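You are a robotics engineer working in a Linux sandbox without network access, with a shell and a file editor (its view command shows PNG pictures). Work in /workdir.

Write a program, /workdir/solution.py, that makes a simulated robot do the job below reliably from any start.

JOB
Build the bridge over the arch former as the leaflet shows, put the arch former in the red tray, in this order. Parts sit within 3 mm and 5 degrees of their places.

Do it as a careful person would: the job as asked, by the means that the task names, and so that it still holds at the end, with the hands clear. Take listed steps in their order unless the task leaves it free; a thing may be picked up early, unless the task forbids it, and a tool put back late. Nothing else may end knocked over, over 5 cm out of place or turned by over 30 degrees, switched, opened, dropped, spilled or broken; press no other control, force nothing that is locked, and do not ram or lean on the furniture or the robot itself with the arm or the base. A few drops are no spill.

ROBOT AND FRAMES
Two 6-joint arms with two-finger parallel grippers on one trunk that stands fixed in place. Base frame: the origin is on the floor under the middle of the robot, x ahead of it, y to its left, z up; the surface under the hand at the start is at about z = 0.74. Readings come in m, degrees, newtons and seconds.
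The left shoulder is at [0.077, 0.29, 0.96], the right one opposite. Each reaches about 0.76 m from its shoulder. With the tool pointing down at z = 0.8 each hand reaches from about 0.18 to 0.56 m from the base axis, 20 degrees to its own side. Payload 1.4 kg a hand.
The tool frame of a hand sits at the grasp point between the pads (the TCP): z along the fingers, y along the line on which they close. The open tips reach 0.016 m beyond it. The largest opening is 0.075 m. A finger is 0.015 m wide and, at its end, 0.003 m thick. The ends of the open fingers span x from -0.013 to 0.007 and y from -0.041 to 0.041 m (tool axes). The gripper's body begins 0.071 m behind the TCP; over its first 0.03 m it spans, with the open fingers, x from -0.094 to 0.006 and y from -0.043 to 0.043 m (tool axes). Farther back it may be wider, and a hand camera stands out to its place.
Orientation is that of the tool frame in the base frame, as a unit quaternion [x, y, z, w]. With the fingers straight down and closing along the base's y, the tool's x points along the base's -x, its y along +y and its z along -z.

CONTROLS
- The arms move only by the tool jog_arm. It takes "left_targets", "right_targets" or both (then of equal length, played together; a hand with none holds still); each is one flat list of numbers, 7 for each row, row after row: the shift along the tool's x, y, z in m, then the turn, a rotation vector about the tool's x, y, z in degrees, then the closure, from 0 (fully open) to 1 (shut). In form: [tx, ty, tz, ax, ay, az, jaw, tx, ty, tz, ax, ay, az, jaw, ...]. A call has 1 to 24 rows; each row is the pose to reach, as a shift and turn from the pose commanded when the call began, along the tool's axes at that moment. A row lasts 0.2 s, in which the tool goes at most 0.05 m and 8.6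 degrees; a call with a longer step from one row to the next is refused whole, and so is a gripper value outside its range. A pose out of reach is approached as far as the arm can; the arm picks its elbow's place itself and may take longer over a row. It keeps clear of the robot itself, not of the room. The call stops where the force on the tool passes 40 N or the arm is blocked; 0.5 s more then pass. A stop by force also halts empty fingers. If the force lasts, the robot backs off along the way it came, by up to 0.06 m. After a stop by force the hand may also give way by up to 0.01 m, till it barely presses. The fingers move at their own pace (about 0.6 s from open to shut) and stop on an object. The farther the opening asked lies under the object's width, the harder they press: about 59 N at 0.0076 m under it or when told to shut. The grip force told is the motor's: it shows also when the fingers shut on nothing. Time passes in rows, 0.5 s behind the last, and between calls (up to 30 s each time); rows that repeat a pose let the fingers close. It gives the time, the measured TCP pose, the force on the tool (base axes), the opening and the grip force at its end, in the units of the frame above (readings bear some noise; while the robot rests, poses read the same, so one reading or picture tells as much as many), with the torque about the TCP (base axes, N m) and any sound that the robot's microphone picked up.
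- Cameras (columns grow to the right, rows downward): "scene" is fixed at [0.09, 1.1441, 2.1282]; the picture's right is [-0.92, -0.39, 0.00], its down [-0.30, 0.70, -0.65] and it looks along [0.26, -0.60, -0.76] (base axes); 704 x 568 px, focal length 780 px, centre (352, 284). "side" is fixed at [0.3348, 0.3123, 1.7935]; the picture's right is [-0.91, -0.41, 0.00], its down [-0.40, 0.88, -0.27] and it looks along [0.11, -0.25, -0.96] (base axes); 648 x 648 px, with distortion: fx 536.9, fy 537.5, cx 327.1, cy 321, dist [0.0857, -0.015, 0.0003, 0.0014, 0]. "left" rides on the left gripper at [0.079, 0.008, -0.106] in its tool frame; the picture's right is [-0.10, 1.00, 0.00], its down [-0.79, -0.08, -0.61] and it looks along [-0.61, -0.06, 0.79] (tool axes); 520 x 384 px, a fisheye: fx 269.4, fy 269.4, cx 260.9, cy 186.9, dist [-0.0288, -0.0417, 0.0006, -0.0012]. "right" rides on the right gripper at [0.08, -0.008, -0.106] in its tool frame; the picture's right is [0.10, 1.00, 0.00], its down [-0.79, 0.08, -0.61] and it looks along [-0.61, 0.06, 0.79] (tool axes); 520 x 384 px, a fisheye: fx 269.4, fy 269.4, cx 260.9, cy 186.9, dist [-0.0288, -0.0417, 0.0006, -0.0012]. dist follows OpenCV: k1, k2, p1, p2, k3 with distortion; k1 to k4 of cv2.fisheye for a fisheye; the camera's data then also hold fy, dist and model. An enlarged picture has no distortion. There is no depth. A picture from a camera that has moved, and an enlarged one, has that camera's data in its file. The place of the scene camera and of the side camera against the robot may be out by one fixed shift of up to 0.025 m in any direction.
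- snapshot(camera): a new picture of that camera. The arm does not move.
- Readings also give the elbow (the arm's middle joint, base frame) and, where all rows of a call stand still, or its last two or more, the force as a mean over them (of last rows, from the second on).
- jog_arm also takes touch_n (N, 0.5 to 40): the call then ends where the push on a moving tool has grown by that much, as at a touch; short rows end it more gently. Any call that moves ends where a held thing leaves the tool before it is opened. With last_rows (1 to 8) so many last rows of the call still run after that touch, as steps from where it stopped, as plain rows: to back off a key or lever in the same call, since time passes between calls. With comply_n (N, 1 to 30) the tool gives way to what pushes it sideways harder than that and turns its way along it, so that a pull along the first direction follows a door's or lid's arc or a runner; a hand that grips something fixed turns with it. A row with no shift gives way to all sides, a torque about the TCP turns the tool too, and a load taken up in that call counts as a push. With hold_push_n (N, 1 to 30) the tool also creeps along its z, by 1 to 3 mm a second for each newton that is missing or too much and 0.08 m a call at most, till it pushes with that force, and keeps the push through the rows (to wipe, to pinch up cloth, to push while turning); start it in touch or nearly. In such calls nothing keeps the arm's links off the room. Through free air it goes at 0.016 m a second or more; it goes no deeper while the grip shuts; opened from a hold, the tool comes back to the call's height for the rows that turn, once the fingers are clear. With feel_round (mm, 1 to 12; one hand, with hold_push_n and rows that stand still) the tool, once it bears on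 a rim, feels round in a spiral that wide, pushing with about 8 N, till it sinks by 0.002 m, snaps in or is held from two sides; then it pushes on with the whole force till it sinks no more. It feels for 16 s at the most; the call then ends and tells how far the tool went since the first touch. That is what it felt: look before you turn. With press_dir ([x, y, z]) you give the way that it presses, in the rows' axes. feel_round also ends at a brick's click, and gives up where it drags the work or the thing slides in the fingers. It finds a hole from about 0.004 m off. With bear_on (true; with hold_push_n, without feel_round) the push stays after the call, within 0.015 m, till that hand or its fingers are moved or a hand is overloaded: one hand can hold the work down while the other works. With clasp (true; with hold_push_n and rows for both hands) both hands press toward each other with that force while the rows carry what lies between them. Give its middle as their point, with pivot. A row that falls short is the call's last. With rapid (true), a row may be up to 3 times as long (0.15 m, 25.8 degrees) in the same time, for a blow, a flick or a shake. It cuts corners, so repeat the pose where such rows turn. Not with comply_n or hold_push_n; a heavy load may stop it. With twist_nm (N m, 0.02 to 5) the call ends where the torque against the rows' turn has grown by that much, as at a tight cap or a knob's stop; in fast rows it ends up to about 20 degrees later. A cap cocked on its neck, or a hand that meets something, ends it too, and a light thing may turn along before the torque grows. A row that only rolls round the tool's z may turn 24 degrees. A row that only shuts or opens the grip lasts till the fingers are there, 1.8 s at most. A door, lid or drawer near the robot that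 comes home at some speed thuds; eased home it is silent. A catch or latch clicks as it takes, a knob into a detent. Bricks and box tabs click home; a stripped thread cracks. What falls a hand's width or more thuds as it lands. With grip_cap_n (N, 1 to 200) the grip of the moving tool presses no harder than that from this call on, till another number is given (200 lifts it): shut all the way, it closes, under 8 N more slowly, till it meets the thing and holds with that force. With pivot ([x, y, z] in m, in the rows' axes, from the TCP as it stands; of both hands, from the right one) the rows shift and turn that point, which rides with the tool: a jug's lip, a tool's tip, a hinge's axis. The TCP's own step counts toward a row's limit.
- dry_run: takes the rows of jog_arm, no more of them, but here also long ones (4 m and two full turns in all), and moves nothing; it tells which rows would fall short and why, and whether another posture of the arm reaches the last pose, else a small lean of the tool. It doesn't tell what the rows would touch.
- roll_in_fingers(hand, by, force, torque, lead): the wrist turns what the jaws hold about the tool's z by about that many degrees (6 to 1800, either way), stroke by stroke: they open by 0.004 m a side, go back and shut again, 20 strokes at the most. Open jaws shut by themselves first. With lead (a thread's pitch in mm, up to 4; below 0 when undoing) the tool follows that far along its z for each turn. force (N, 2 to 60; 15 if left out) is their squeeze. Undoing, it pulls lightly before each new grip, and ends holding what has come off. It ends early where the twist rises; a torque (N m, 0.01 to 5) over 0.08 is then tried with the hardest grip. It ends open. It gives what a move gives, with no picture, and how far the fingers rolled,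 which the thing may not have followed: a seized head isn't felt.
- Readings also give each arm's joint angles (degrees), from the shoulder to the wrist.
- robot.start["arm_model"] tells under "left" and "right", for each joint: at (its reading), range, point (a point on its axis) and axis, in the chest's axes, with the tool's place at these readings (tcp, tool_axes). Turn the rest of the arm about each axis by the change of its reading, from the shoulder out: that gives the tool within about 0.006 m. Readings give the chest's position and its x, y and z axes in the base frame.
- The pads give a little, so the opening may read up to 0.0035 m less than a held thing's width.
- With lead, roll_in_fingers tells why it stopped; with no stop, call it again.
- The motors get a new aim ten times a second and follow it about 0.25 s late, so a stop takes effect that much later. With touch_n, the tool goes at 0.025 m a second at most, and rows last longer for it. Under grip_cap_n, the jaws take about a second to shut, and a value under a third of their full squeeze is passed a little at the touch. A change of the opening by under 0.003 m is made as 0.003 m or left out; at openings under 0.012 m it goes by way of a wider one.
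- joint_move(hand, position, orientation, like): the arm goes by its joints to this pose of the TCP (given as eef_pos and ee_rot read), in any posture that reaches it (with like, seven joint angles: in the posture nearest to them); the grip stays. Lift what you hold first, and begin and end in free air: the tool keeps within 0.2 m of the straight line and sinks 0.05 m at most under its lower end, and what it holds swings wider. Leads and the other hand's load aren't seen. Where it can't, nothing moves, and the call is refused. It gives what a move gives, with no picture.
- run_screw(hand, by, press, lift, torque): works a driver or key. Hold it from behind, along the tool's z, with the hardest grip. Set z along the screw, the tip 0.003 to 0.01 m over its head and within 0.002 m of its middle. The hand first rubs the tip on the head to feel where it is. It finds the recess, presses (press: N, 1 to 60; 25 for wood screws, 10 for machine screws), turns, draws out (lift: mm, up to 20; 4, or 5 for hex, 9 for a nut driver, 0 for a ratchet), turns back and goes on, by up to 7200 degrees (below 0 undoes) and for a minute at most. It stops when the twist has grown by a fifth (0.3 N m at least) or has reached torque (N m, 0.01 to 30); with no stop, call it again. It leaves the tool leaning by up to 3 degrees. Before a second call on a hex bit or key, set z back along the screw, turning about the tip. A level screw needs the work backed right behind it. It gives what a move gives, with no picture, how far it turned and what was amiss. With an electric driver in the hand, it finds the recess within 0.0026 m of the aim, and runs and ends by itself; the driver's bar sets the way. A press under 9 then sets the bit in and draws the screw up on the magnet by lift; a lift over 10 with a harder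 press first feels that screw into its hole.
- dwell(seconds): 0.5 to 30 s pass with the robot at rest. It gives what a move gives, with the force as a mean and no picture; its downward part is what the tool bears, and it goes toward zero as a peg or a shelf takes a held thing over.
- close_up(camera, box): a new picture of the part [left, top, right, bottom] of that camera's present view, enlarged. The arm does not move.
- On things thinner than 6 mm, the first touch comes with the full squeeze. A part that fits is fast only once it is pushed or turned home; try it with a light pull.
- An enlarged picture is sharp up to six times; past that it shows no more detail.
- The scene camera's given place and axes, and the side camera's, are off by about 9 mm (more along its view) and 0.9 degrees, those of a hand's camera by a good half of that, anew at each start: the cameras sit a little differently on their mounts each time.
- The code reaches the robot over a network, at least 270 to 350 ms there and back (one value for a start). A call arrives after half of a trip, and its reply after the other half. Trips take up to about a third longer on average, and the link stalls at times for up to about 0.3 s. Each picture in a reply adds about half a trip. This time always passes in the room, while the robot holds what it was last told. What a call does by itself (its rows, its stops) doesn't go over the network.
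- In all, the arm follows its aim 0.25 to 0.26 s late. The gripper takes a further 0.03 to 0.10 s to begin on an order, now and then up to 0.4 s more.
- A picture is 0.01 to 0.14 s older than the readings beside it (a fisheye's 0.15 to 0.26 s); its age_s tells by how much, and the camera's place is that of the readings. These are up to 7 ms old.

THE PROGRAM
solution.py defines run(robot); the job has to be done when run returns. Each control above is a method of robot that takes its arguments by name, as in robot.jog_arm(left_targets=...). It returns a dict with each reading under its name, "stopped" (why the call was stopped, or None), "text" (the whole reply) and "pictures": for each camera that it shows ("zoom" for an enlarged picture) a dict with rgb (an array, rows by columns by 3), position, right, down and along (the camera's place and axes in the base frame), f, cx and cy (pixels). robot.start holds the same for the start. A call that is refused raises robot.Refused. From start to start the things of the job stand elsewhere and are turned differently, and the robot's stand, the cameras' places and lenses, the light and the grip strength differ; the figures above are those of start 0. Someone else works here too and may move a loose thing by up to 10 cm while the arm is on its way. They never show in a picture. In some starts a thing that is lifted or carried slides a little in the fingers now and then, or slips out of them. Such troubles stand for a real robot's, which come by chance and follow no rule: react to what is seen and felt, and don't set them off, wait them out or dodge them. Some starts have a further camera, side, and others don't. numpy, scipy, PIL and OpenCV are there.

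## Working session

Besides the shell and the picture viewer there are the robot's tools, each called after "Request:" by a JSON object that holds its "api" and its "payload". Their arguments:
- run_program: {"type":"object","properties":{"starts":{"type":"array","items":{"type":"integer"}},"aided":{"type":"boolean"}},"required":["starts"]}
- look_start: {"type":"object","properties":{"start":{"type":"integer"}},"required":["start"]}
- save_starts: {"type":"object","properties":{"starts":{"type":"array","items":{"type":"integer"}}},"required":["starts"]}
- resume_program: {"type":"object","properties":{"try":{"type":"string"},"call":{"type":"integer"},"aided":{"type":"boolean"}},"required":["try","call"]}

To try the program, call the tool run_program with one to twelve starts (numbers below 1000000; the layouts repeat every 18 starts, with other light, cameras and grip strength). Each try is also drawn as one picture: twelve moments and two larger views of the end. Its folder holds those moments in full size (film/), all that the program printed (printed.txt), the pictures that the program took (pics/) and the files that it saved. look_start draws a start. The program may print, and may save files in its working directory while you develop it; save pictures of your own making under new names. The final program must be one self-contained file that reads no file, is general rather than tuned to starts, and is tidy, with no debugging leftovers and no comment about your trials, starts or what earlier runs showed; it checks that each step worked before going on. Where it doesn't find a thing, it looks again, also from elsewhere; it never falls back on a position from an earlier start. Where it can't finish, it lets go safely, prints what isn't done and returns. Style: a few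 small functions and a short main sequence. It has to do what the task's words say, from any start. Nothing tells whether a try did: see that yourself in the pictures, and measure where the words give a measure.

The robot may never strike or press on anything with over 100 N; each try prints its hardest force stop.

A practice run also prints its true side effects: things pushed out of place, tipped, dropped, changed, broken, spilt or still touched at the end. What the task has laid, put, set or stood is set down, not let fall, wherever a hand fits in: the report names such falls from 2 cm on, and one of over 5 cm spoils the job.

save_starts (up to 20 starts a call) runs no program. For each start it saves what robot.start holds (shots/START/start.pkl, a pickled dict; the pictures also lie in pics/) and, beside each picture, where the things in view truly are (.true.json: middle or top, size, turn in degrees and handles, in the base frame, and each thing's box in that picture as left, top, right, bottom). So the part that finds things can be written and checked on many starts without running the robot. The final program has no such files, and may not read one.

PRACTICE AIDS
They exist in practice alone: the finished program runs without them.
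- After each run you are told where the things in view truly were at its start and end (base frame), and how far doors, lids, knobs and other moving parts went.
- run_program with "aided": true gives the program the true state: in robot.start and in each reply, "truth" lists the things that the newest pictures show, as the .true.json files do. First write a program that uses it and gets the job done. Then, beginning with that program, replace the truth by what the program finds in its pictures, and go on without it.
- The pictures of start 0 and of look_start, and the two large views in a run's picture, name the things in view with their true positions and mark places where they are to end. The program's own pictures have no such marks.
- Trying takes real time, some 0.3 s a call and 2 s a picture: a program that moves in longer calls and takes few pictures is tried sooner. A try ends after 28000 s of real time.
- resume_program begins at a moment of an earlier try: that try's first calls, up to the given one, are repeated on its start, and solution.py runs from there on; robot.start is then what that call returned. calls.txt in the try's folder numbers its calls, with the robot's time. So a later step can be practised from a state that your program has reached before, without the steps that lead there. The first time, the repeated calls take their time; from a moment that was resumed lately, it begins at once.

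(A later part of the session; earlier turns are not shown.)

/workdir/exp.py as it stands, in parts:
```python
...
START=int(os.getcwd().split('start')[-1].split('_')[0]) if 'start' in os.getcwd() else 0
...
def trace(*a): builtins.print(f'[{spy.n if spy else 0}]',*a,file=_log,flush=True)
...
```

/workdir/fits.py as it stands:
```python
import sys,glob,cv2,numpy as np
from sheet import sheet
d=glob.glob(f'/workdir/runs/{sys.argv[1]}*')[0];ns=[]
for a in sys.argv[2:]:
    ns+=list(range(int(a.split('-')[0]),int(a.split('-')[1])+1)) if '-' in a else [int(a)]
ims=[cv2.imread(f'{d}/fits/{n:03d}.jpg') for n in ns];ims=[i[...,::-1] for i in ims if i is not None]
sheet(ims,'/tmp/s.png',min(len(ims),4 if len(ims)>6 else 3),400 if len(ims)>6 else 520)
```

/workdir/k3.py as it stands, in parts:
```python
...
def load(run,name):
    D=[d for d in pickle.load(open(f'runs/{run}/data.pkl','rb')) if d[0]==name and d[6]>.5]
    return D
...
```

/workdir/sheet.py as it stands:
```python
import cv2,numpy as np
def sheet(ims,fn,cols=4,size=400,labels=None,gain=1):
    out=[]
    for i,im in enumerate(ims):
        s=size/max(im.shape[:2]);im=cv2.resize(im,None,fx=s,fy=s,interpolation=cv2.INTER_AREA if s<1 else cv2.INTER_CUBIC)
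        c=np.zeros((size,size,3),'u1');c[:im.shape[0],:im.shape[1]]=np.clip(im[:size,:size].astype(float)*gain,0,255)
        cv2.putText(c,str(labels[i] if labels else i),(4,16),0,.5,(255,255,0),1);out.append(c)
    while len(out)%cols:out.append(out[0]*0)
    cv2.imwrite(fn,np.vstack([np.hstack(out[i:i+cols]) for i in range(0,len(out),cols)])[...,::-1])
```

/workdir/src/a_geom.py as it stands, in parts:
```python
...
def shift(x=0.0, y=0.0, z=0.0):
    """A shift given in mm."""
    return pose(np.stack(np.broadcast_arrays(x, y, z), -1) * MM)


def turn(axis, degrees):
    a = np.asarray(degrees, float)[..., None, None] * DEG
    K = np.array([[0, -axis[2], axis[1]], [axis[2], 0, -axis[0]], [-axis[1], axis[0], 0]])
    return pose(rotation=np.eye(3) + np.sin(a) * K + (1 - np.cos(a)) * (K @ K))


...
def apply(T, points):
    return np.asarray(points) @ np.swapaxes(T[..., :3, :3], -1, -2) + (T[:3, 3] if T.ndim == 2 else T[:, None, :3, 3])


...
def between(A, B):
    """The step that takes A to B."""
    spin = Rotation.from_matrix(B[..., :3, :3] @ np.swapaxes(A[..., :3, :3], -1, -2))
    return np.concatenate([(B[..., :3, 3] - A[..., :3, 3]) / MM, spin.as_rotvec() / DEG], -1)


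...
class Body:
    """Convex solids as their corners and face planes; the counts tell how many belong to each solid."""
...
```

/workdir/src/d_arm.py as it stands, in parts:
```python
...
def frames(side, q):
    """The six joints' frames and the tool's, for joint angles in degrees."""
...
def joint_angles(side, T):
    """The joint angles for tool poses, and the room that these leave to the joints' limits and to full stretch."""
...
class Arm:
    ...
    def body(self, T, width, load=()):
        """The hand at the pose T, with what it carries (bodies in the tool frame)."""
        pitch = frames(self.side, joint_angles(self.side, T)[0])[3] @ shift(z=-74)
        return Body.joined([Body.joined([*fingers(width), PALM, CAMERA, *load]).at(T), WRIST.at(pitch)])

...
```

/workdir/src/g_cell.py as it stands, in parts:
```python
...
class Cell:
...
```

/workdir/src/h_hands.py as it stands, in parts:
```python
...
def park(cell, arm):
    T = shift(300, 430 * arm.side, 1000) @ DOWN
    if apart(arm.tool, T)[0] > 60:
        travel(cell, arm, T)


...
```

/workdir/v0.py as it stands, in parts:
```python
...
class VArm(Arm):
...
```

```bash
cd /workdir; tail -n +12 runs/013_start1/log.txt; tail -n +12 runs/013_start9/log.txt
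```

```text
[24] restless [ 0.56  0.61 -0.54  0.12  0.02 -0.01]
[25] plate 0.75 615 [-0.11  1.14 -0.5  -0.17  0.31 -0.02]
[25] [23.63  3.3  -2.31 -0.09 -0.15  0.62  4.52 -1.22 -1.48  0.   -0.02  0.01  0.08  0.19  0.   -0.3   2.97 -0.35 -0.33 -0.35 -0.05]
[28] finger 0.76 [ 6.23 -6.3   1.57 -0.08 -0.27 -0.3 ]
[30] finger 0.74 [ 6.22 -6.56  1.75 -0.13 -0.3  -0.39]
[32] LAG [-0.1   0.8   2.2   0.33  0.41  0.16] 16 [ 46.  51.  41.  78. 101.  45.]
[33] plate 0.76 437 [-7.62 -0.67 -0.9   1.85  0.56 -2.97]
[35] plate 0.75 426 [ 2.1  -0.53 -0.65 -0.02  0.19 -0.39]
[37] restless [-0.3   1.04  0.31  0.13 -0.01  0.12]
[38] plate 0.76 351 [-0.97  1.81 -0.51  0.06  0.07 -0.22]
[40] restless [ 0.4   0.24 -0.51  0.07  0.04 -0.06]
[41] plate 0.72 404 [-1.7   0.58  0.35 -0.09  0.1   0.17]
[43] restless [ 0.41 -0.36 -0.12 -0.03 -0.04 -0.04]
[44] plate 0.78 639 [ 1.83 -0.28  0.84  0.43 -0.1   0.07]
[44] [ 0.11  5.86  2.   -0.38 -0.2   0.13 -0.53  1.07 -3.91  0.    0.04  0.01  0.27  0.14  0.    5.95 -6.45  1.53 -0.1  -0.16 -0.39]
[45] MOVE left former w40 twist 0 from [538.56 145.51] to [535.  50. 756.] last=True tilt 0 lean d12
[48] restless [ 0.4   0.13 -0.29  0.03 -0.06 -0.09]
[49]    #1 lying former 0.89 306 [ 6.35 -0.9   0.41  0.07 -0.6  -0.36]
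[51]    #2 lying former 0.89 309 [-0.6   0.21 -0.03 -0.    0.06 -0.03]
[54] LAG [-0.61 -0.03 -4.5   0.14  0.32  0.01] 9 [19. 51. 62. 50. 93. 10.]
[55]    #3 held former 0.86 303 [-0.1   0.43  0.56  0.09  0.06  0.25]
[57] restless [ 0.83  0.45 -0.33  0.1  -0.01  0.  ]
[58]    #4 held former 0.84 315 [-0.01 -0.08 -0.07 -0.06 -0.08  0.04]
[58]    #5 bridge plate 0.60 325 [ 5.7  -3.28  1.93  0.3  -0.06 -0.4 ]
[60] restless [ 0.69  0.42 -0.49  0.15 -0.07 -0.03]
[61]    #6 held former 0.81 311 [-0.02  0.03  0.04 -0.02  0.03 -0.01]
[61]    #7 bridge plate 0.28 274 [ 2.17 -2.07 -4.95 -0.27 -0.42 -0.19]
[61] Traceback (most recent call last):
  File "solution.py", line 4, in run
    try: build(seeded(robot))
         ~~~~~^^^^^^^^^^^^^^^
  File "/workdir/src/i_job.py", line 170, in build
    carry_out(cell, plan(cell, [part for part in cell.loose() if part.kind == kind], *goals_for(kind, cell.plate.T @ site)), site)
    ~~~~~~~~~^^^^^^^^^^^^^^^^^^^^^^^^^^^^^^^^^^^^^^^^^^^^^^^^^^^^^^^^^^^^^^^^^^^^^^^^^^^^^^^^^^^^^^^^^^^^^^^^^^^^^^^^^^^^^^^^^^^^^
  File "/workdir/src/i_job.py", line 138, in carry_out
    build_in(cell, move, site)
    ~~~~~~~~^^^^^^^^^^^^^^^^^^
  File "/workdir/src/i_job.py", line 111, in build_in
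    poses = way()
  File "/workdir/src/i_job.py", line 104, in way
    plate = sight_bridge(cell, arm, check_hold(cell, arm, move.width, around))
  File "/workdir/src/i_job.py", line 69, in sight_bridge
    raise Trouble("the bridge does not show where it stood")
exp.Trouble: the bridge does not show where it stood

[23] [13.81 -2.92  1.17 -0.42 -0.35  1.    1.55 -0.67 -3.91  0.    0.    0.02  0.06  0.26  0.    3.33  2.14 -3.14  0.08  0.56  0.24]
[26] finger 0.76 [-0.75 -1.46  3.8  -0.13 -0.21  0.01]
[28] finger 0.76 [-0.78 -1.52  3.93 -0.15 -0.21 -0.01]
[30] LAG [ 2.1   0.4  -0.2   0.07  0.18  0.36] 15 [ 46.  31.  75.  64. 101.  45.]
[31] plate 0.81 436 [-12.96 -15.05 -10.99  -0.81   3.62  -0.39]
[33] restless [-0.38  0.21 -0.25 -0.02  0.11 -0.02]
[34] plate 0.81 415 [ 1.48 -1.44 -1.54 -0.21  0.17 -0.39]
[36] restless [-0.01  0.57 -0.17  0.   -0.02  0.14]
[37] plate 0.78 344 [ 0.    2.14 -0.49  0.01 -0.15 -0.13]
[38] LAG [ 0.72  0.98  0.07  0.78 -0.13 -0.24] 14 [ 52.  28.  92.  46. 127.  61.]
[39] restless [ 0.04 -0.52  0.17 -0.08  0.   -0.02]
[40] plate 0.82 397 [-1.04  0.26  0.5  -0.11  0.06  0.17]
[42] restless [ 0.41  0.49 -0.28 -0.06 -0.06  0.  ]
[43] plate 0.81 617 [ 1.33  0.92  0.27  0.49 -0.04  0.09]
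[43] [-12.51   3.47   2.96   0.31  -0.19  -0.05  -3.74   2.02  -0.73   0.     0.03   0.01   0.3    0.39   0.    -1.09  -1.34   3.61  -0.11  -0.01   0.01]
[44] LAG [ 2.43 -0.82 -0.53 -0.25 -0.15  0.2 ] 14 [-25.  12.  88.  84.  88. -24.]
[44] MOVE left former w40 twist 0 from [509.01 123.15] to [485.   0. 756.] last=True tilt 0 lean d12
[47] restless [ 0.49  0.15  0.26 -0.    0.06  0.09]
[48]    #1 lying former 0.86 306 [ 4.68  0.3  -0.3   0.59 -0.37 -0.06]
[49] LAG [-0.2  -1.67  2.21 -0.42 -0.05  0.02] 8 [ 22.  50.  67.  55. 102.  66.]
[50]    #2 lying former 0.88 295 [-0.56 -0.18 -0.47 -0.07 -0.02 -0.07]
[53] LAG [-1.32  0.59 -4.   -0.15  0.06 -0.01] 9 [ 22.  50.  64.  59. 102.  66.]
[54] restless [0.55 0.05 0.12 0.1  0.05 0.1 ]
[55]    #3 held former 0.84 316 [ 0.2  -0.28  0.45  0.2   0.27  0.09]
[57] restless [-0.58  0.68  0.13 -0.   -0.04  0.09]
[58]    #4 held former 0.86 305 [-0.04  0.08  0.06  0.11 -0.01  0.09]
[58]    #5 bridge plate 0.82 252 [-1.42 -2.88 -0.51 -0.21  0.11 -0.33]
[59] LAG [-1.15  1.97 -2.16  0.23  0.17  0.03] 9 [ 37.  60.  49.  61.  81. -49.]
[60] restless [-0.74  0.74  0.06 -0.06 -0.06  0.06]
[61]    #6 held former 0.85 304 [ 0.06 -0.01 -0.08 -0.04 -0.05  0.04]
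[61]    #7 bridge plate 0.81 315 [-1.72 -2.4   0.4  -0.56 -0.13 -0.23]
[61] hover miss [-1.77  2.41 -3.09  0.47  0.3   0.03]
[62]   lag [ 0.36  1.15  1.25  0.22 -0.14  0.03] [ 3.8 -1.3  1.5]
[63] restless [-0.52  0.51 -0.22 -0.1  -0.06  0.06]
[64]    #8 held former 0.84 283 [-0.09 -0.15 -0.04 -0.14  0.04 -0.07]
[64]    #9 bridge plate 0.81 307 [-1.45 -1.87 -0.28 -0.48 -0.08 -0.18]
[64] end miss [-0.39  1.13  1.63 -0.09 -0.21 -0.05]
[67] restless [-0.57  0.77  0.52 -0.14 -0.1   0.  ]
[68]    #10 bridge plate 0.87 366 [-1.11 -2.38  0.01 -0.52 -0.13 -0.22]
[68]    #11 built former 0.86 323 [-0.55  0.95  0.21 -0.24 -0.13 -0.14]
[68] SITS former [-0.55  0.95  0.22 -0.24 -0.13 -0.14] 0.86
[68] MOVE left abutment w44 twist 0 from [ 233. -340.] to [484.97  99.3  751.15] last=True tilt 3 lean d42
[69] LAG [-1.3  -0.1   3.54 -0.11 -0.29 -0.1 ] 15 [74. 69. 40. 27. 81. -7.]
[71] restless [-0.73  0.37  0.08  0.05  0.08  0.07]
[72]    #12 lying abutment 0.62 370 [ 3.98 -5.54  6.37 -1.24  0.12 -0.08]
[72] MOVE left abutment w44 twist 0 from [ 236.98 -345.54] to [484.97  99.3  751.15] last=True tilt 3 lean d42
[75] restless [-0.38  0.59  0.05 -0.   -0.03 -0.03]
[76]    #13 lying abutment 0.65 372 [ 0.66  0.33 -0.07 -0.14 -0.01  0.05]
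[77] STOP ['time_s: 120.3', "left hand out of reach, approached as far as the arm can: row 3 (row 3: the arm would meet the robot's body; short by 0.005 m and 0.0 degrees)", "left joints allow a turn about the tool's z of: [10.0, -20.0]"]
[77] Traceback (most recent call last):
  File "solution.py", line 4, in run
    try: build(seeded(robot))
         ~~~~~^^^^^^^^^^^^^^^
  File "/workdir/src/i_job.py", line 170, in build
    carry_out(cell, plan(cell, [part for part in cell.loose() if part.kind == kind], *goals_for(kind, cell.plate.T @ site)), site)
    ~~~~~~~~~^^^^^^^^^^^^^^^^^^^^^^^^^^^^^^^^^^^^^^^^^^^^^^^^^^^^^^^^^^^^^^^^^^^^^^^^^^^^^^^^^^^^^^^^^^^^^^^^^^^^^^^^^^^^^^^^^^^^^
  File "/workdir/src/i_job.py", line 133, in carry_out
    if not close_on(cell, move):
           ~~~~~~~~^^^^^^^^^^^^
  File "/workdir/src/h_hands.py", line 82, in close_on
    raise Trouble(f"the fingers met something on their way to the {part.kind}")
exp.Trouble: the fingers met something on their way to the abutment
```

```bash
cd /workdir; python3 fits.py 013_start1 3-7; cp /tmp/s.png /tmp/s1.png; python3 fits.py 013_start9 5 7 9 10 11 13
```

```text
(no output)
```

View /tmp/s1.png

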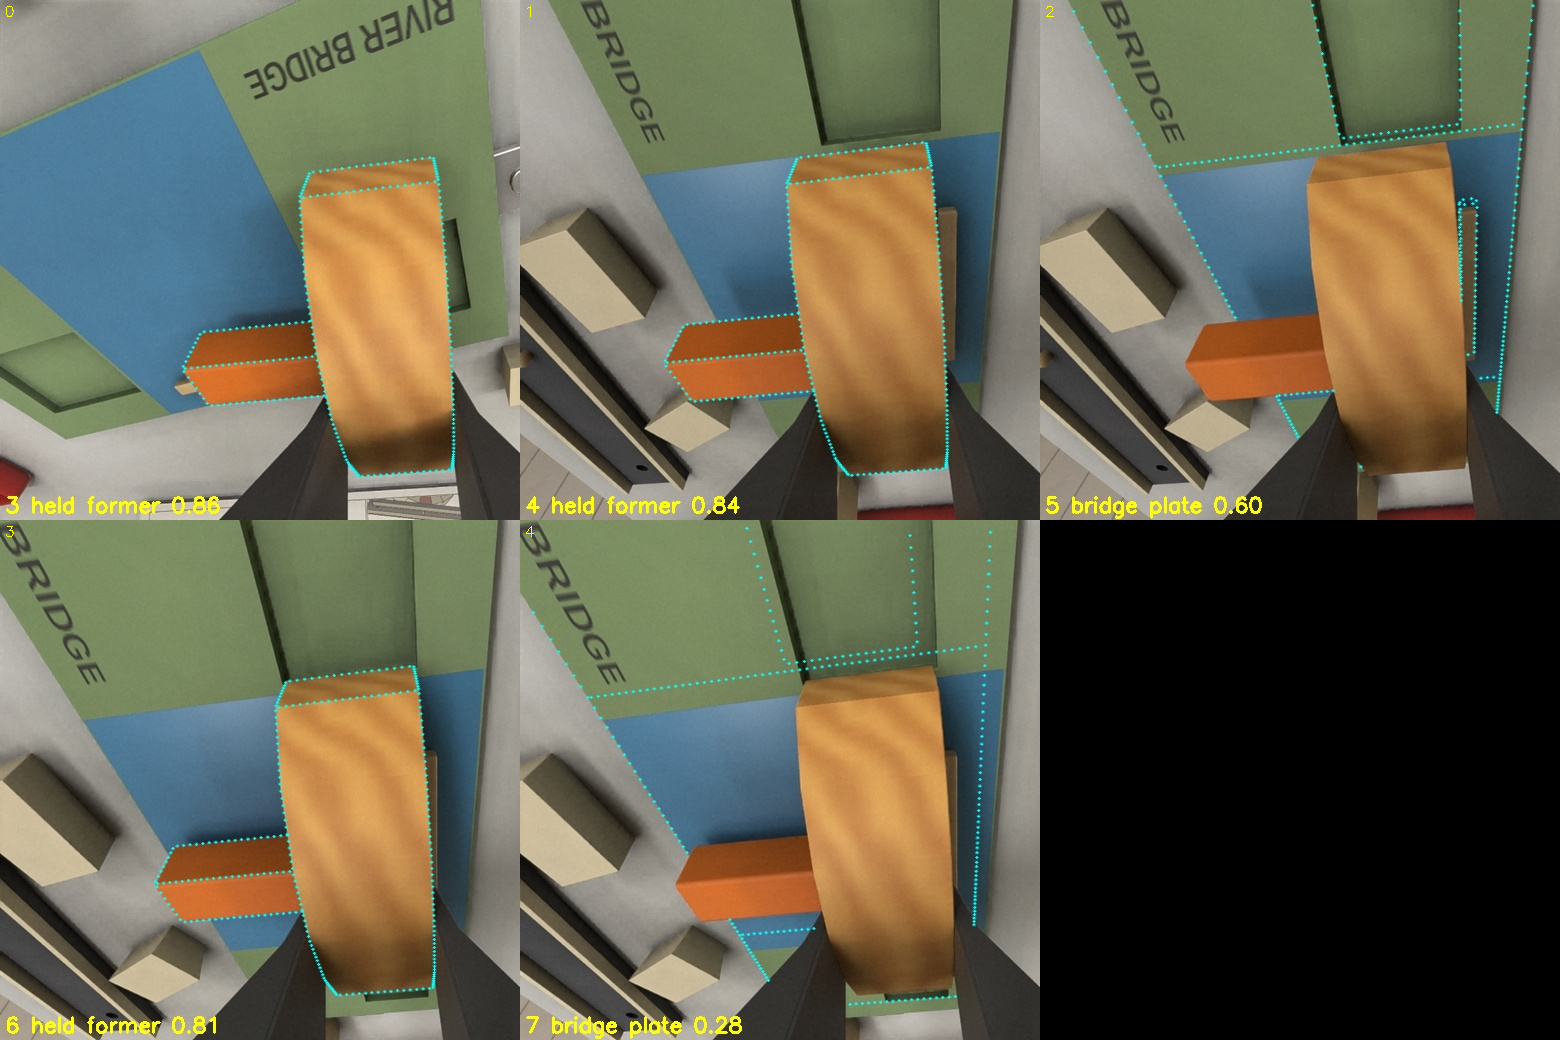

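View /tmp/s.png

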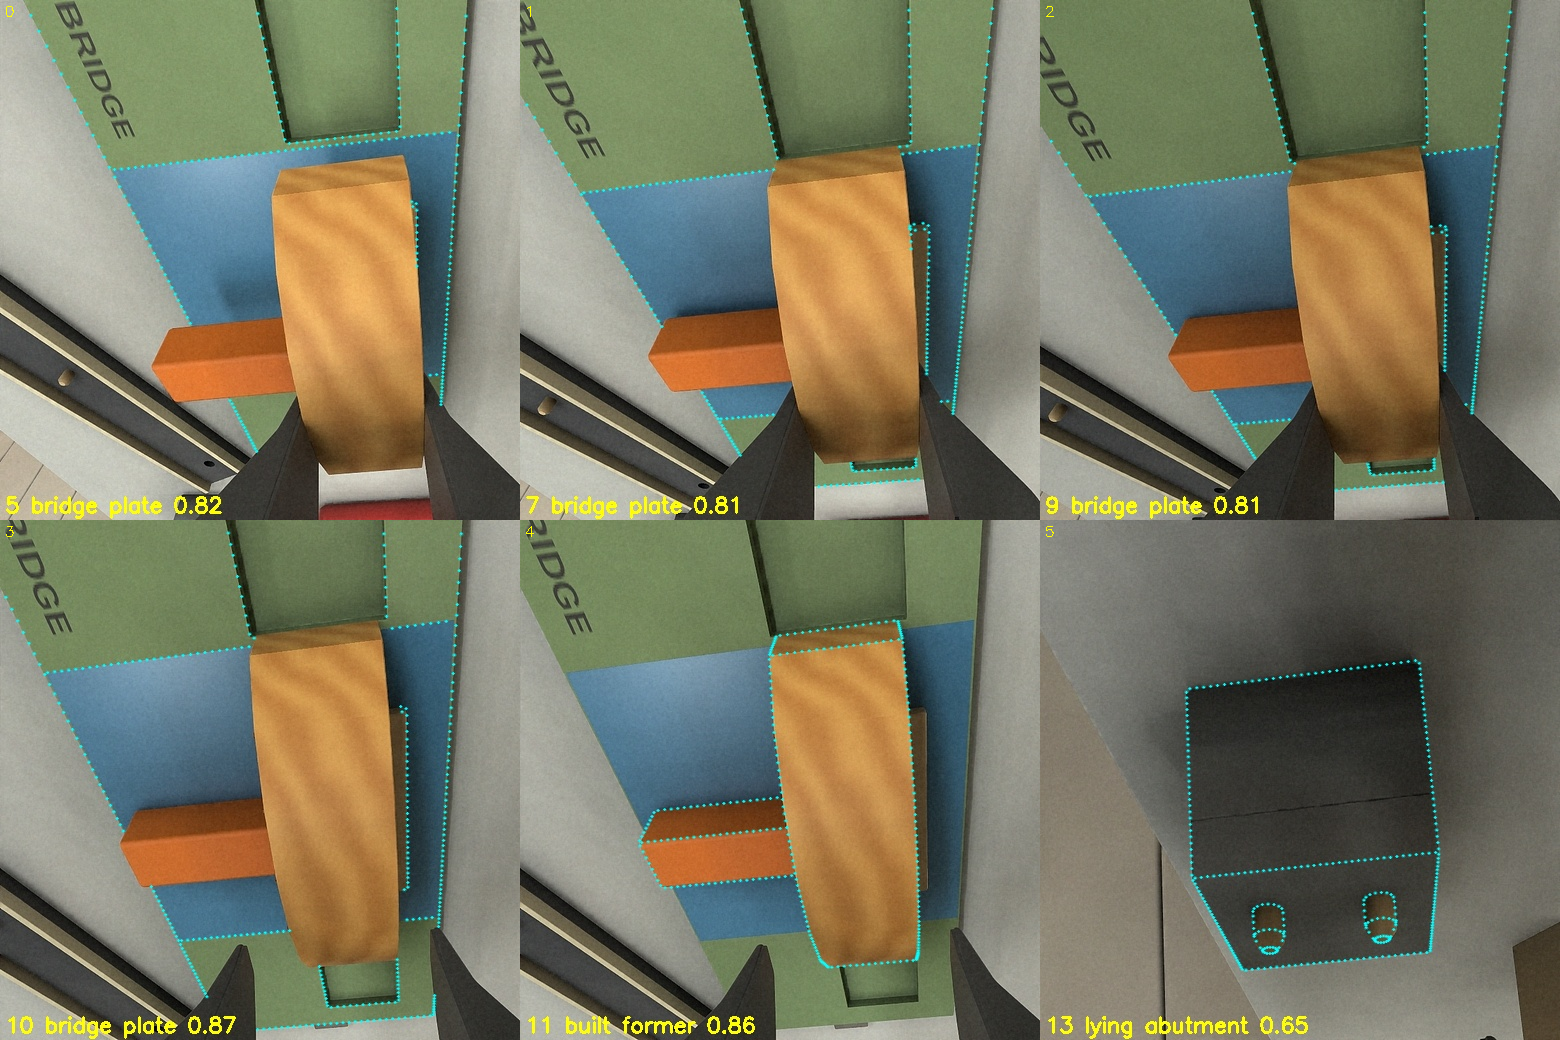

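View /workdir/runs/013_start9/film.png

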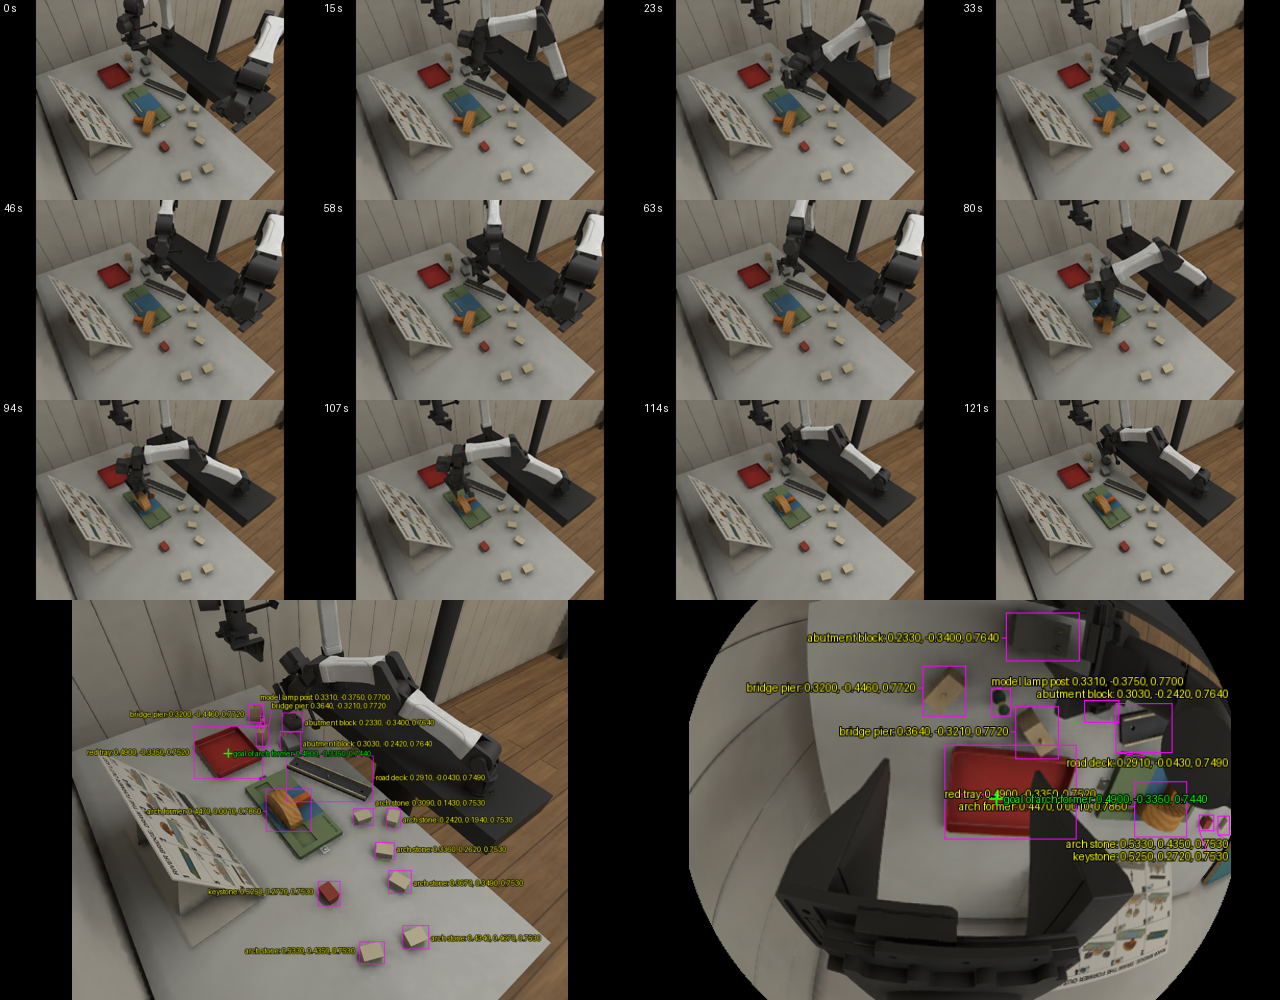

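```bash
cd /workdir; python3 - <<'E'
import json,numpy as np
c=json.load(open('start0/pics/000_scene.json'));print(c)
def hit(u,v,z):
    d=np.array(c['along'])+np.array(c['right'])*(u-352)/780+np.array(c['down'])*(v-284)/780
    p=np.array(c['position']);return (p+d*(z-p[2])/d[2]).round(3)
for uv in((500,470),(617,513),(682,197),(600,168)):print(hit(*uv,.893))
E
cat > solution.py <<'E'
import sys;sys.path.insert(0,'/workdir')
from exp import *
def run(robot):
    cell=Cell(robot)
    for a in cell.arms:park(cell,a)
    a=cell.arms[0];rng=np.random.default_rng(START);out=[]
    while len(out)<260:
        T=shift(rng.uniform(190,520),rng.uniform(-420,560),rng.uniform(755,850))@turn(Z,rng.uniform(-90,90))@turn(Y,rng.uniform(-50,50))@turn(X,rng.uniform(-15,15))@turn(Z,rng.uniform(-180,180))@DOWN
        q,room=joint_angles(1,T)
        if room<3 or (T[0,3]>.33 and q[0]<50):continue
        path=frames(1,np.linspace(joint_angles(1,a.aim)[0],q,7)[1:])[-1]
        steps=between(np.eye(4),inv(a.aim)@path)*[MM,MM,MM,1,1,1]
        try:r=robot.dry_run(left_targets=np.column_stack([steps,np.zeros(6)]).ravel().tolist())
        except robot.Refused as e:trace('refused',e);continue
        out.append((T,q,r['text']))
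    pickle.dump(out,open('data.pkl','wb'))
E
```

```text
{'position': [0.09, 1.1441, 2.1282], 'right': [-0.9191, -0.394, 0.0], 'down': [-0.2991, 0.6977, -0.6509], 'along': [0.2565, -0.5982, -0.7592], 'f': 780.3, 'cx': 352.0, 'cy': 284.0, 'age_s': 0.108}
[0.105 0.46  0.893]
[-0.097  0.459  0.893]
[-0.088 -0.372  0.893]
[ 0.106 -0.398  0.893]
```

Request:
{"api": "run_program", "payload": {"starts": [9]}}

```text
start 9: the program ran to its end; ended at 101 s after 265 calls; force stops 0; side effects: none; picture: runs/014_start9/film.png
truly, at the start (base frame, m): abutment block middle [0.303, -0.242, 0.764], turned -97.0 degrees; abutment block middle [0.233, -0.34, 0.764], turned 91.0 degrees; arch stone middle [0.336, 0.262, 0.753], turned 43.0 degrees; arch stone middle [0.242, 0.194, 0.753], turned 124.0 degrees; arch stone middle [0.367, 0.349, 0.753], turned -161.0 degrees; arch stone middle [0.309, 0.143, 0.753], turned -103.0 degrees; arch stone middle [0.533, 0.435, 0.753], turned -112.0 degrees; arch stone middle [0.434, 0.467, 0.753], turned 76.0 degrees; keystone middle [0.525, 0.272, 0.753], turned 0.0 degrees; bridge pier middle [0.32, -0.446, 0.772], turned 53.0 degrees; bridge pier middle [0.364, -0.321, 0.772], turned -45.0 degrees; road deck middle [0.291, -0.043, 0.749], turned -66.0 degrees; model lamp post middle [0.331, -0.375, 0.77], turned -164.0 degrees; arch former middle [0.53, 0.099, 0.786], turned 41.0 degrees; red tray top [0.49, -0.335, 0.744], turned -90.0 degrees; red tray middle [0.49, -0.335, 0.752], turned -90.0 degrees
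truly, at the end (base frame, m): abutment block middle [0.303, -0.242, 0.764], turned -97.0 degrees; abutment block middle [0.233, -0.34, 0.764], turned 91.0 degrees; arch stone middle [0.336, 0.262, 0.753], turned 43.0 degrees; arch stone middle [0.242, 0.194, 0.753], turned 124.0 degrees; arch stone middle [0.367, 0.349, 0.753], turned -161.0 degrees; arch stone middle [0.309, 0.143, 0.753], turned -103.0 degrees; arch stone middle [0.533, 0.435, 0.753], turned -112.0 degrees; arch stone middle [0.434, 0.467, 0.753], turned 76.0 degrees; keystone middle [0.525, 0.272, 0.753], turned 0.0 degrees; bridge pier middle [0.32, -0.446, 0.772], turned 53.0 degrees; bridge pier middle [0.364, -0.321, 0.772], turned -45.0 degrees; road deck middle [0.291, -0.043, 0.749], turned -66.0 degrees; model lamp post middle [0.331, -0.375, 0.77], turned -164.0 degrees; arch former middle [0.53, 0.099, 0.786], turned 41.0 degrees; red tray top [0.49, -0.335, 0.744], turned -90.0 degrees; red tray middle [0.49, -0.335, 0.752], turned -90.0 degrees
```

```bash
cd /workdir; export OMP_NUM_THREADS=1; python3 - <<'E'
from lib import *
D=pickle.load(open('runs/014_start9/data.pkl','rb'))
import collections
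print(collections.Counter(d[2][:60] for d in D).most_common(3))
BEAM=Body.of(box((-100,100),(-450,450),(870,900)))
from v0 import VArm
a=VArm('left')
rows=[]
for T,q,t in D:
    rows.append((a.body(T,75).gap(BEAM),q,T[:3,3]*1000,'row 6' in t or 'body' in t,t))
rows.sort(key=lambda r:r[0])
for r in rows:
    if r[3]:print(round(r[0]),r[1].round(),r[2].round(),r[4][-130:].replace('\n','|'))
print([ (round(r[0]),round(r[1][0])) for r in rows if not r[3]][:30])
print(sorted([ round(r[1][0]) for r in rows if not r[3]])[-40:])
E
```

```text
[('every row is in reach', 190), ('left hand would fall short: row 6 (row 6: the arm would meet', 53), ('left hand would fall short: row 5, 6 (row 5: the arm would m', 12)]
-63 [ 89.  66.  66.  21. 129. -27.] [ 190. -234.  764.]  (row 6: the arm would meet the robot's body; short by 0.099 m and 10.0 degrees; no clear posture reaches the last pose from here)
-56 [ 88.  82.  40.  20. 123. -85.] [ 214. -331.  768.]  (row 6: the arm would meet the robot's body; short by 0.105 m and 13.0 degrees; no clear posture reaches the last pose from here)
-53 [ 84.  38. 114.  20. 135.  13.] [204. -24. 778.]  (row 6: the arm would meet the robot's body; short by 0.075 m and 11.0 degrees; no clear posture reaches the last pose from here)
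-52 [  85.    9.  159.   35.  124. -103.] [197. 208. 815.]  (row 5: the arm would meet the robot's body; short by 0.036 m and 30.0 degrees; no clear posture reaches the last pose from here)
-44 [ 79.  16. 146.  22. 131.  -8.] [203. 159. 807.]  6 (row 5: the arm would meet the robot's body; short by 0.01 m and 3.0 degrees; no clear posture reaches the last pose from here)
-43 [ 81.  40. 136.  28. 125. -32.] [199. 166. 759.] 6 (row 5: the arm would meet the robot's body; short by 0.012 m and 5.0 degrees; no clear posture reaches the last pose from here)
-41 [  79.   26.  144.   23.  114. -111.] [203. 114. 761.]  (row 5: the arm would meet the robot's body; short by 0.044 m and 20.0 degrees; no clear posture reaches the last pose from here)
-40 [-66. -14. 170.  15.  47.  -1.] [200. 340. 814.] 6 (row 4: the arm would meet the robot's body; short by 0.009 m and 3.0 degrees; no clear posture reaches the last pose from here)
-38 [-55.   8. 166.  39.  53. 112.] [200. 270. 821.] 6 (row 4: the arm would meet the robot's body; short by 0.009 m and 9.0 degrees; no clear posture reaches the last pose from here)
-27 [-87.  36. 158.  -2.  48.  60.] [206. 411. 759.] 6 (row 4: the arm would meet the robot's body; short by 0.006 m and 4.0 degrees; no clear posture reaches the last pose from here)
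-22 [ 45.  11. 149.  17.  98.  13.] [197. 184. 767.] ; no clear posture reaches the last pose from here; it does with the tool turned by [-3.0, 15.0, 1.0] degrees about the base axes)
-20 [-65.   9. 156.  34.  65.  85.] [207. 355. 807.]  (row 5: the arm would meet the robot's body; short by 0.027 m and 29.0 degrees; no clear posture reaches the last pose from here)
-17 [ 80.  21. 125.  28. 111. -70.] [212.  14. 823.]  (row 6: the arm would meet the robot's body; short by 0.083 m and 23.0 degrees; no clear posture reaches the last pose from here)
-15 [ 71.  11. 154. -16. 129.  89.] [229.  32. 798.] no clear posture reaches the last pose from here; it does with the tool turned by [-8.0, 25.0, -15.0] degrees about the base axes)
-14 [ 81.  35.  97.  27. 108. -61.] [ 214. -136.  845.] ; no clear posture reaches the last pose from here; it does with the tool turned by [3.0, 29.0, -8.0] degrees about the base axes)
-13 [71. 54. 66. 59. 96. 33.] [ 195. -118.  800.] 6 (row 6: the arm would meet the robot's body; short by 0.018 m and 1.0 degrees; no clear posture reaches the last pose from here)
-12 [ 74.  21. 133.  27. 106. -42.] [197.  89. 789.]  (row 6: the arm would meet the robot's body; short by 0.064 m and 19.0 degrees; no clear posture reaches the last pose from here)
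-5 [ 65.  -5. 143.  28.  88. -96.] [205.  75. 845.] s; no clear posture reaches the last pose from here; it does with the tool turned by [14.0, 5.0, 0.0] degrees about the base axes)
-3 [ 46.  -3. 145.  27.  88.   2.] [195. 151. 820.] 6 (row 6: the arm would meet the robot's body; short by 0.015 m and 2.0 degrees; no clear posture reaches the last pose from here)
-2 [ 62.  21. 125.  18. 112.  65.] [249.   2. 800.]  no clear posture reaches the last pose from here; it does with the tool turned by [-10.0, 9.0, -6.0] degrees about the base axes)
-2 [72. 53. 64. 55. 97. 26.] [ 209. -147.  817.] no clear posture reaches the last pose from here; it does with the tool turned by [-10.0, 10.0, -3.0] degrees about the base axes)
-1 [  33.   -3.  165.   10.   65. -101.] [191. 176. 770.] 6 (row 5: the arm would meet the robot's body; short by 0.006 m and 2.0 degrees; no clear posture reaches the last pose from here)
-1 [ 72.  27. 123.  42. 125. -57.] [255. 101. 832.] no clear posture reaches the last pose from here; it does with the tool turned by [-21.0, 21.0, -4.0] degrees about the base axes)
1 [ 67.  33. 114.  26. 107.  56.] [212. -20. 764.] s; no clear posture reaches the last pose from here; it does with the tool turned by [2.0, 15.0, 1.0] degrees about the base axes)
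2 [ 66.  12. 138.  29. 100. -71.] [221. 112. 805.] s; no clear posture reaches the last pose from here; it does with the tool turned by [1.0, 30.0, 2.0] degrees about the base axes)
2 [ 67.  29. 146.   1. 134. -16.] [251. 166. 764.] ; no clear posture reaches the last pose from here; it does with the tool turned by [-3.0, 15.0, 2.0] degrees about the base axes)
2 [ 70.  21. 137.   4.  96. -73.] [229.  17. 777.]  (row 6: the arm would meet the robot's body; short by 0.069 m and 19.0 degrees; no clear posture reaches the last pose from here)
2 [ 68.  17. 142.   1.  83. -96.] [208.   3. 778.]  (row 6: the arm would meet the robot's body; short by 0.092 m and 27.0 degrees; no clear posture reaches the last pose from here)
3 [-63. -20. 164.  27.  51.  17.] [212. 347. 845.] 6 (row 4: the arm would meet the robot's body; short by 0.004 m and 2.0 degrees; no clear posture reaches the last pose from here)
3 [-40.  11. 154.   8.  71. -23.] [223. 387. 758.] o clear posture reaches the last pose from here; it does with the tool turned by [-25.0, 14.0, -10.0] degrees about the base axes)
4 [ 65.   9. 137.  29.  95. -43.] [199. 109. 812.]  (row 6: the arm would meet the robot's body; short by 0.036 m and 11.0 degrees; no clear posture reaches the last pose from here)
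4 [ 58.   2. 154.  25. 107. -74.] [223. 208. 803.] 6 (row 5: the arm would meet the robot's body; short by 0.007 m and 4.0 degrees; no clear posture reaches the last pose from here)
4 [-60.  25. 146.  38.  65.  42.] [195. 338. 796.]  (row 5: the arm would meet the robot's body; short by 0.032 m and 20.0 degrees; no clear posture reaches the last pose from here)
7 [  68.   24.  122.   48.   93. -101.] [206.  75. 799.] ; no clear posture reaches the last pose from here; it does with the tool turned by [-5.0, 29.0, 7.0] degrees about the base axes)
8 [  62.   16.  132.   44.   86. -109.] [199. 103. 798.]  (row 6: the arm would meet the robot's body; short by 0.032 m and 14.0 degrees; no clear posture reaches the last pose from here)
9 [ 23. -24. 166.  29.  81. -80.] [197. 261. 801.]  (row 6: the arm would meet the robot's body; short by 0.038 m and 16.0 degrees; no clear posture reaches the last pose from here)
11 [-45.  -7. 161.  23.  85.  70.] [203. 363. 792.] 6 (row 5: the arm would meet the robot's body; short by 0.009 m and 6.0 degrees; no clear posture reaches the last pose from here)
11 [ 76.  51.  83.  48. 101. -61.] [226. -83. 769.]  (row 6: the arm would meet the robot's body; short by 0.067 m and 13.0 degrees; no clear posture reaches the last pose from here)
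11 [ 43.  -3. 158.  28.  95. -59.] [191. 249. 793.]  (row 6: the arm would meet the robot's body; short by 0.041 m and 18.0 degrees; no clear posture reaches the last pose from here)
13 [-66.   5. 140.  41.  74.  56.] [209. 436. 838.] no clear posture reaches the last pose from here; it does with the tool turned by [-15.0, 24.0, -9.0] degrees about the base axes)
15 [ 74.  16. 130. -10. 102. -24.] [221. -83. 846.] ; no clear posture reaches the last pose from here; it does with the tool turned by [3.0, 12.0, -9.0] degrees about the base axes)
15 [ 78.  60.  64.  33. 102. -33.] [ 227. -218.  777.] 6 (row 6: the arm would meet the robot's body; short by 0.053 m and 6.0 degrees; no clear posture reaches the last pose from here)
17 [ 69.  76.  33.  60. 102.  60.] [ 254. -220.  760.] no clear posture reaches the last pose from here; it does with the tool turned by [-17.0, 24.0, -7.0] degrees about the base axes)
18 [ 68.  47. 103.  53. 114.   7.] [216.  80. 763.] s; no clear posture reaches the last pose from here; it does with the tool turned by [13.0, 4.0, 6.0] degrees about the base axes)
19 [ 54.  12. 154.  13.  92. -81.] [211. 176. 757.] 6 (row 5: the arm would meet the robot's body; short by 0.007 m and 3.0 degrees; no clear posture reaches the last pose from here)
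20 [ 70.  46.  89.   5.  64. -39.] [ 199. -236.  812.] 6 (row 6: the arm would meet the robot's body; short by 0.029 m and 4.0 degrees; no clear posture reaches the last pose from here)
20 [-30. -24. 171.   4.  93.  90.] [264. 376. 818.] s; no clear posture reaches the last pose from here; it does with the tool turned by [3.0, 14.0, 6.0] degrees about the base axes)
21 [ 72.  34. 111.  -5.  96. -50.] [ 260. -150.  818.] ; no clear posture reaches the last pose from here; it does with the tool turned by [8.0, 11.0, -5.0] degrees about the base axes)
22 [ 61.  33. 106.  43.  91. 110.] [210. -45. 792.]  no clear posture reaches the last pose from here; it does with the tool turned by [-11.0, 10.0, 1.0] degrees about the base axes)
23 [ 45.  14. 146.  29.  87. -89.] [217. 193. 768.] ; no clear posture reaches the last pose from here; it does with the tool turned by [-1.0, 30.0, 2.0] degrees about the base axes)
23 [-11.   5. 158.   8. 105.  33.] [227. 352. 763.]  no clear posture reaches the last pose from here; it does with the tool turned by [-11.0, 10.0, 2.0] degrees about the base axes)
27 [ 46.  22. 157.   9. 136. -80.] [274. 293. 805.]  no clear posture reaches the last pose from here; it does with the tool turned by [13.0, 16.0, 22.0] degrees about the base axes)
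28 [  63.   31.  124.   65.  116. -107.] [246. 181. 826.]  no clear posture reaches the last pose from here; it does with the tool turned by [-2.0, 21.0, 21.0] degrees about the base axes)
28 [-16. -23. 168.  16.  90. -82.] [223. 394. 810.] no clear posture reaches the last pose from here; it does with the tool turned by [-12.0, 27.0, -1.0] degrees about the base axes)
29 [ -0.   4. 169. -29. 105. -29.] [286. 364. 776.] o clear posture reaches the last pose from here; it does with the tool turned by [-24.0, 14.0, -12.0] degrees about the base axes)
30 [ 53.  15. 141.  28.  95. -23.] [194. 173. 780.] 6 (row 6: the arm would meet the robot's body; short by 0.038 m and 9.0 degrees; no clear posture reaches the last pose from here)
30 [ 74.  51.  89.  14. 103. -62.] [ 272. -169.  761.] ; no clear posture reaches the last pose from here; it does with the tool turned by [21.0, 22.0, 0.0] degrees about the base axes)
33 [ 57.  21. 117.  48.  78. -52.] [206.  74. 822.] ; no clear posture reaches the last pose from here; it does with the tool turned by [9.0, 28.0, -3.0] degrees about the base axes)
34 [ 69.  47.  87.  13.  70. -49.] [ 225. -212.  798.] s; no clear posture reaches the last pose from here; it does with the tool turned by [8.0, 9.0, -9.0] degrees about the base axes)
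36 [ -2.  10. 149.  13.  63. -12.] [262. 238. 785.]  no clear posture reaches the last pose from here; it does with the tool turned by [-8.0, 11.0, -7.0] degrees about the base axes)
39 [-27. -18. 159.  38.  65.  56.] [215. 263. 849.]  no clear posture reaches the last pose from here; it does with the tool turned by [-8.0, 11.0, -6.0] degrees about the base axes)
40 [ 13.  22. 145.   7.  56.   5.] [245. 157. 767.]  no clear posture reaches the last pose from here; it does with the tool turned by [-9.0, 10.0, -7.0] degrees about the base axes)
43 [-16.  10. 153.  24. 103. 100.] [225. 340. 759.]  no clear posture reaches the last pose from here; it does with the tool turned by [-12.0, 27.0, 7.0] degrees about the base axes)
43 [  2.  -7. 171. -26.  85. -21.] [301. 294. 795.] no clear posture reaches the last pose from here; it does with the tool turned by [-10.0, 6.0, -10.0] degrees about the base axes)
44 [ 56.  23. 132.  22.  86. -18.] [204.  93. 763.]  no clear posture reaches the last pose from here; it does with the tool turned by [-8.0, 29.0, -2.0] degrees about the base axes)
44 [ 54.  41. 116.  60.  97. -35.] [200. 188. 792.] 6 (row 6: the arm would meet the robot's body; short by 0.015 m and 5.0 degrees; no clear posture reaches the last pose from here)
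45 [ 65.  30. 101.  37.  85. 104.] [ 195. -118.  846.] 6 (row 6: the arm would meet the robot's body; short by 0.003 m and 0.0 degrees; no clear posture reaches the last pose from here)
55 [  44.   31.  123.   53.   85. -108.] [236. 167. 768.] ; no clear posture reaches the last pose from here; it does with the tool turned by [12.0, 8.0, -3.0] degrees about the base axes)
56 [-35.  31. 132.  48.  80.  34.] [197. 332. 788.] 6 (row 6: the arm would meet the robot's body; short by 0.016 m and 6.0 degrees; no clear posture reaches the last pose from here)
56 [ 13.  23. 134.  46.  65. -47.] [195. 227. 792.]  no clear posture reaches the last pose from here; it does with the tool turned by [-17.0, 25.0, 0.0] degrees about the base axes)
[(-15, -53), (-13, 58), (-12, 61), (-7, 70), (-3, 67), (-1, 63), (4, 53), (5, -26), (8, 68), (10, -66), (10, -48), (11, 79), (12, 60), (16, 31), (17, 50), (25, 10), (26, -24), (28, -25), (29, 75), (30, -55), (33, 24), (33, -53), (34, 8), (34, 60), (40, 41), (43, 24), (44, -66), (45, 47), (46, 39), (47, 36)]
[55, 56, 56, 56, 57, 57, 58, 58, 58, 59, 59, 59, 59, 59, 60, 60, 60, 60, 61, 61, 61, 61, 62, 62, 63, 63, 63, 63, 63, 64, 64, 65, 66, 67, 68, 70, 71, 73, 75, 79]
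```

```bash
cd /workdir; export OMP_NUM_THREADS=1; python3 - <<'E'
from lib import *
D=pickle.load(open('runs/014_start9/data.pkl','rb'))
T=np.array([d[0] for d in D]);bad=np.array(['body' in d[2] for d in D]);q=np.array([d[1] for d in D])
P={'cam':(100,0,-125),'palm':(-94,0,-70),'wr':(-44,0,-166),'tcp':(0,0,0),'palmL':(-44,50,-70),'palmR':(-44,-50,-70)}
F={k:apply(T,np.array([v])*MM)[:,0]*1000 for k,v in P.items()}
import matplotlib;matplotlib.use('Agg');import matplotlib.pyplot as plt
f,ax=plt.subplots(1,3,figsize=(16,5))
ax[0].scatter(F['cam'][:,0],F['wr'][:,0],c=np.where(bad,'r','g'));ax[0].set_xlabel('cam x');ax[0].set_ylabel('wrist x')
ok=(F['cam'][:,0]>170)
ax[1].scatter(F['wr'][ok,0],F['palm'][ok,0],c=np.where(bad,'r','g')[ok]);ax[1].set_xlabel('wr x');ax[1].set_ylabel('palm x')
ax[2].scatter(q[ok,0],q[ok,2],c=np.where(bad,'r','g')[ok])
plt.savefig('/tmp/s.png',dpi=80)
E
```

```text
Traceback (most recent call last):
  File "<stdin>", line 6, in <module>
ModuleNotFoundError: No module named 'matplotlib'
```

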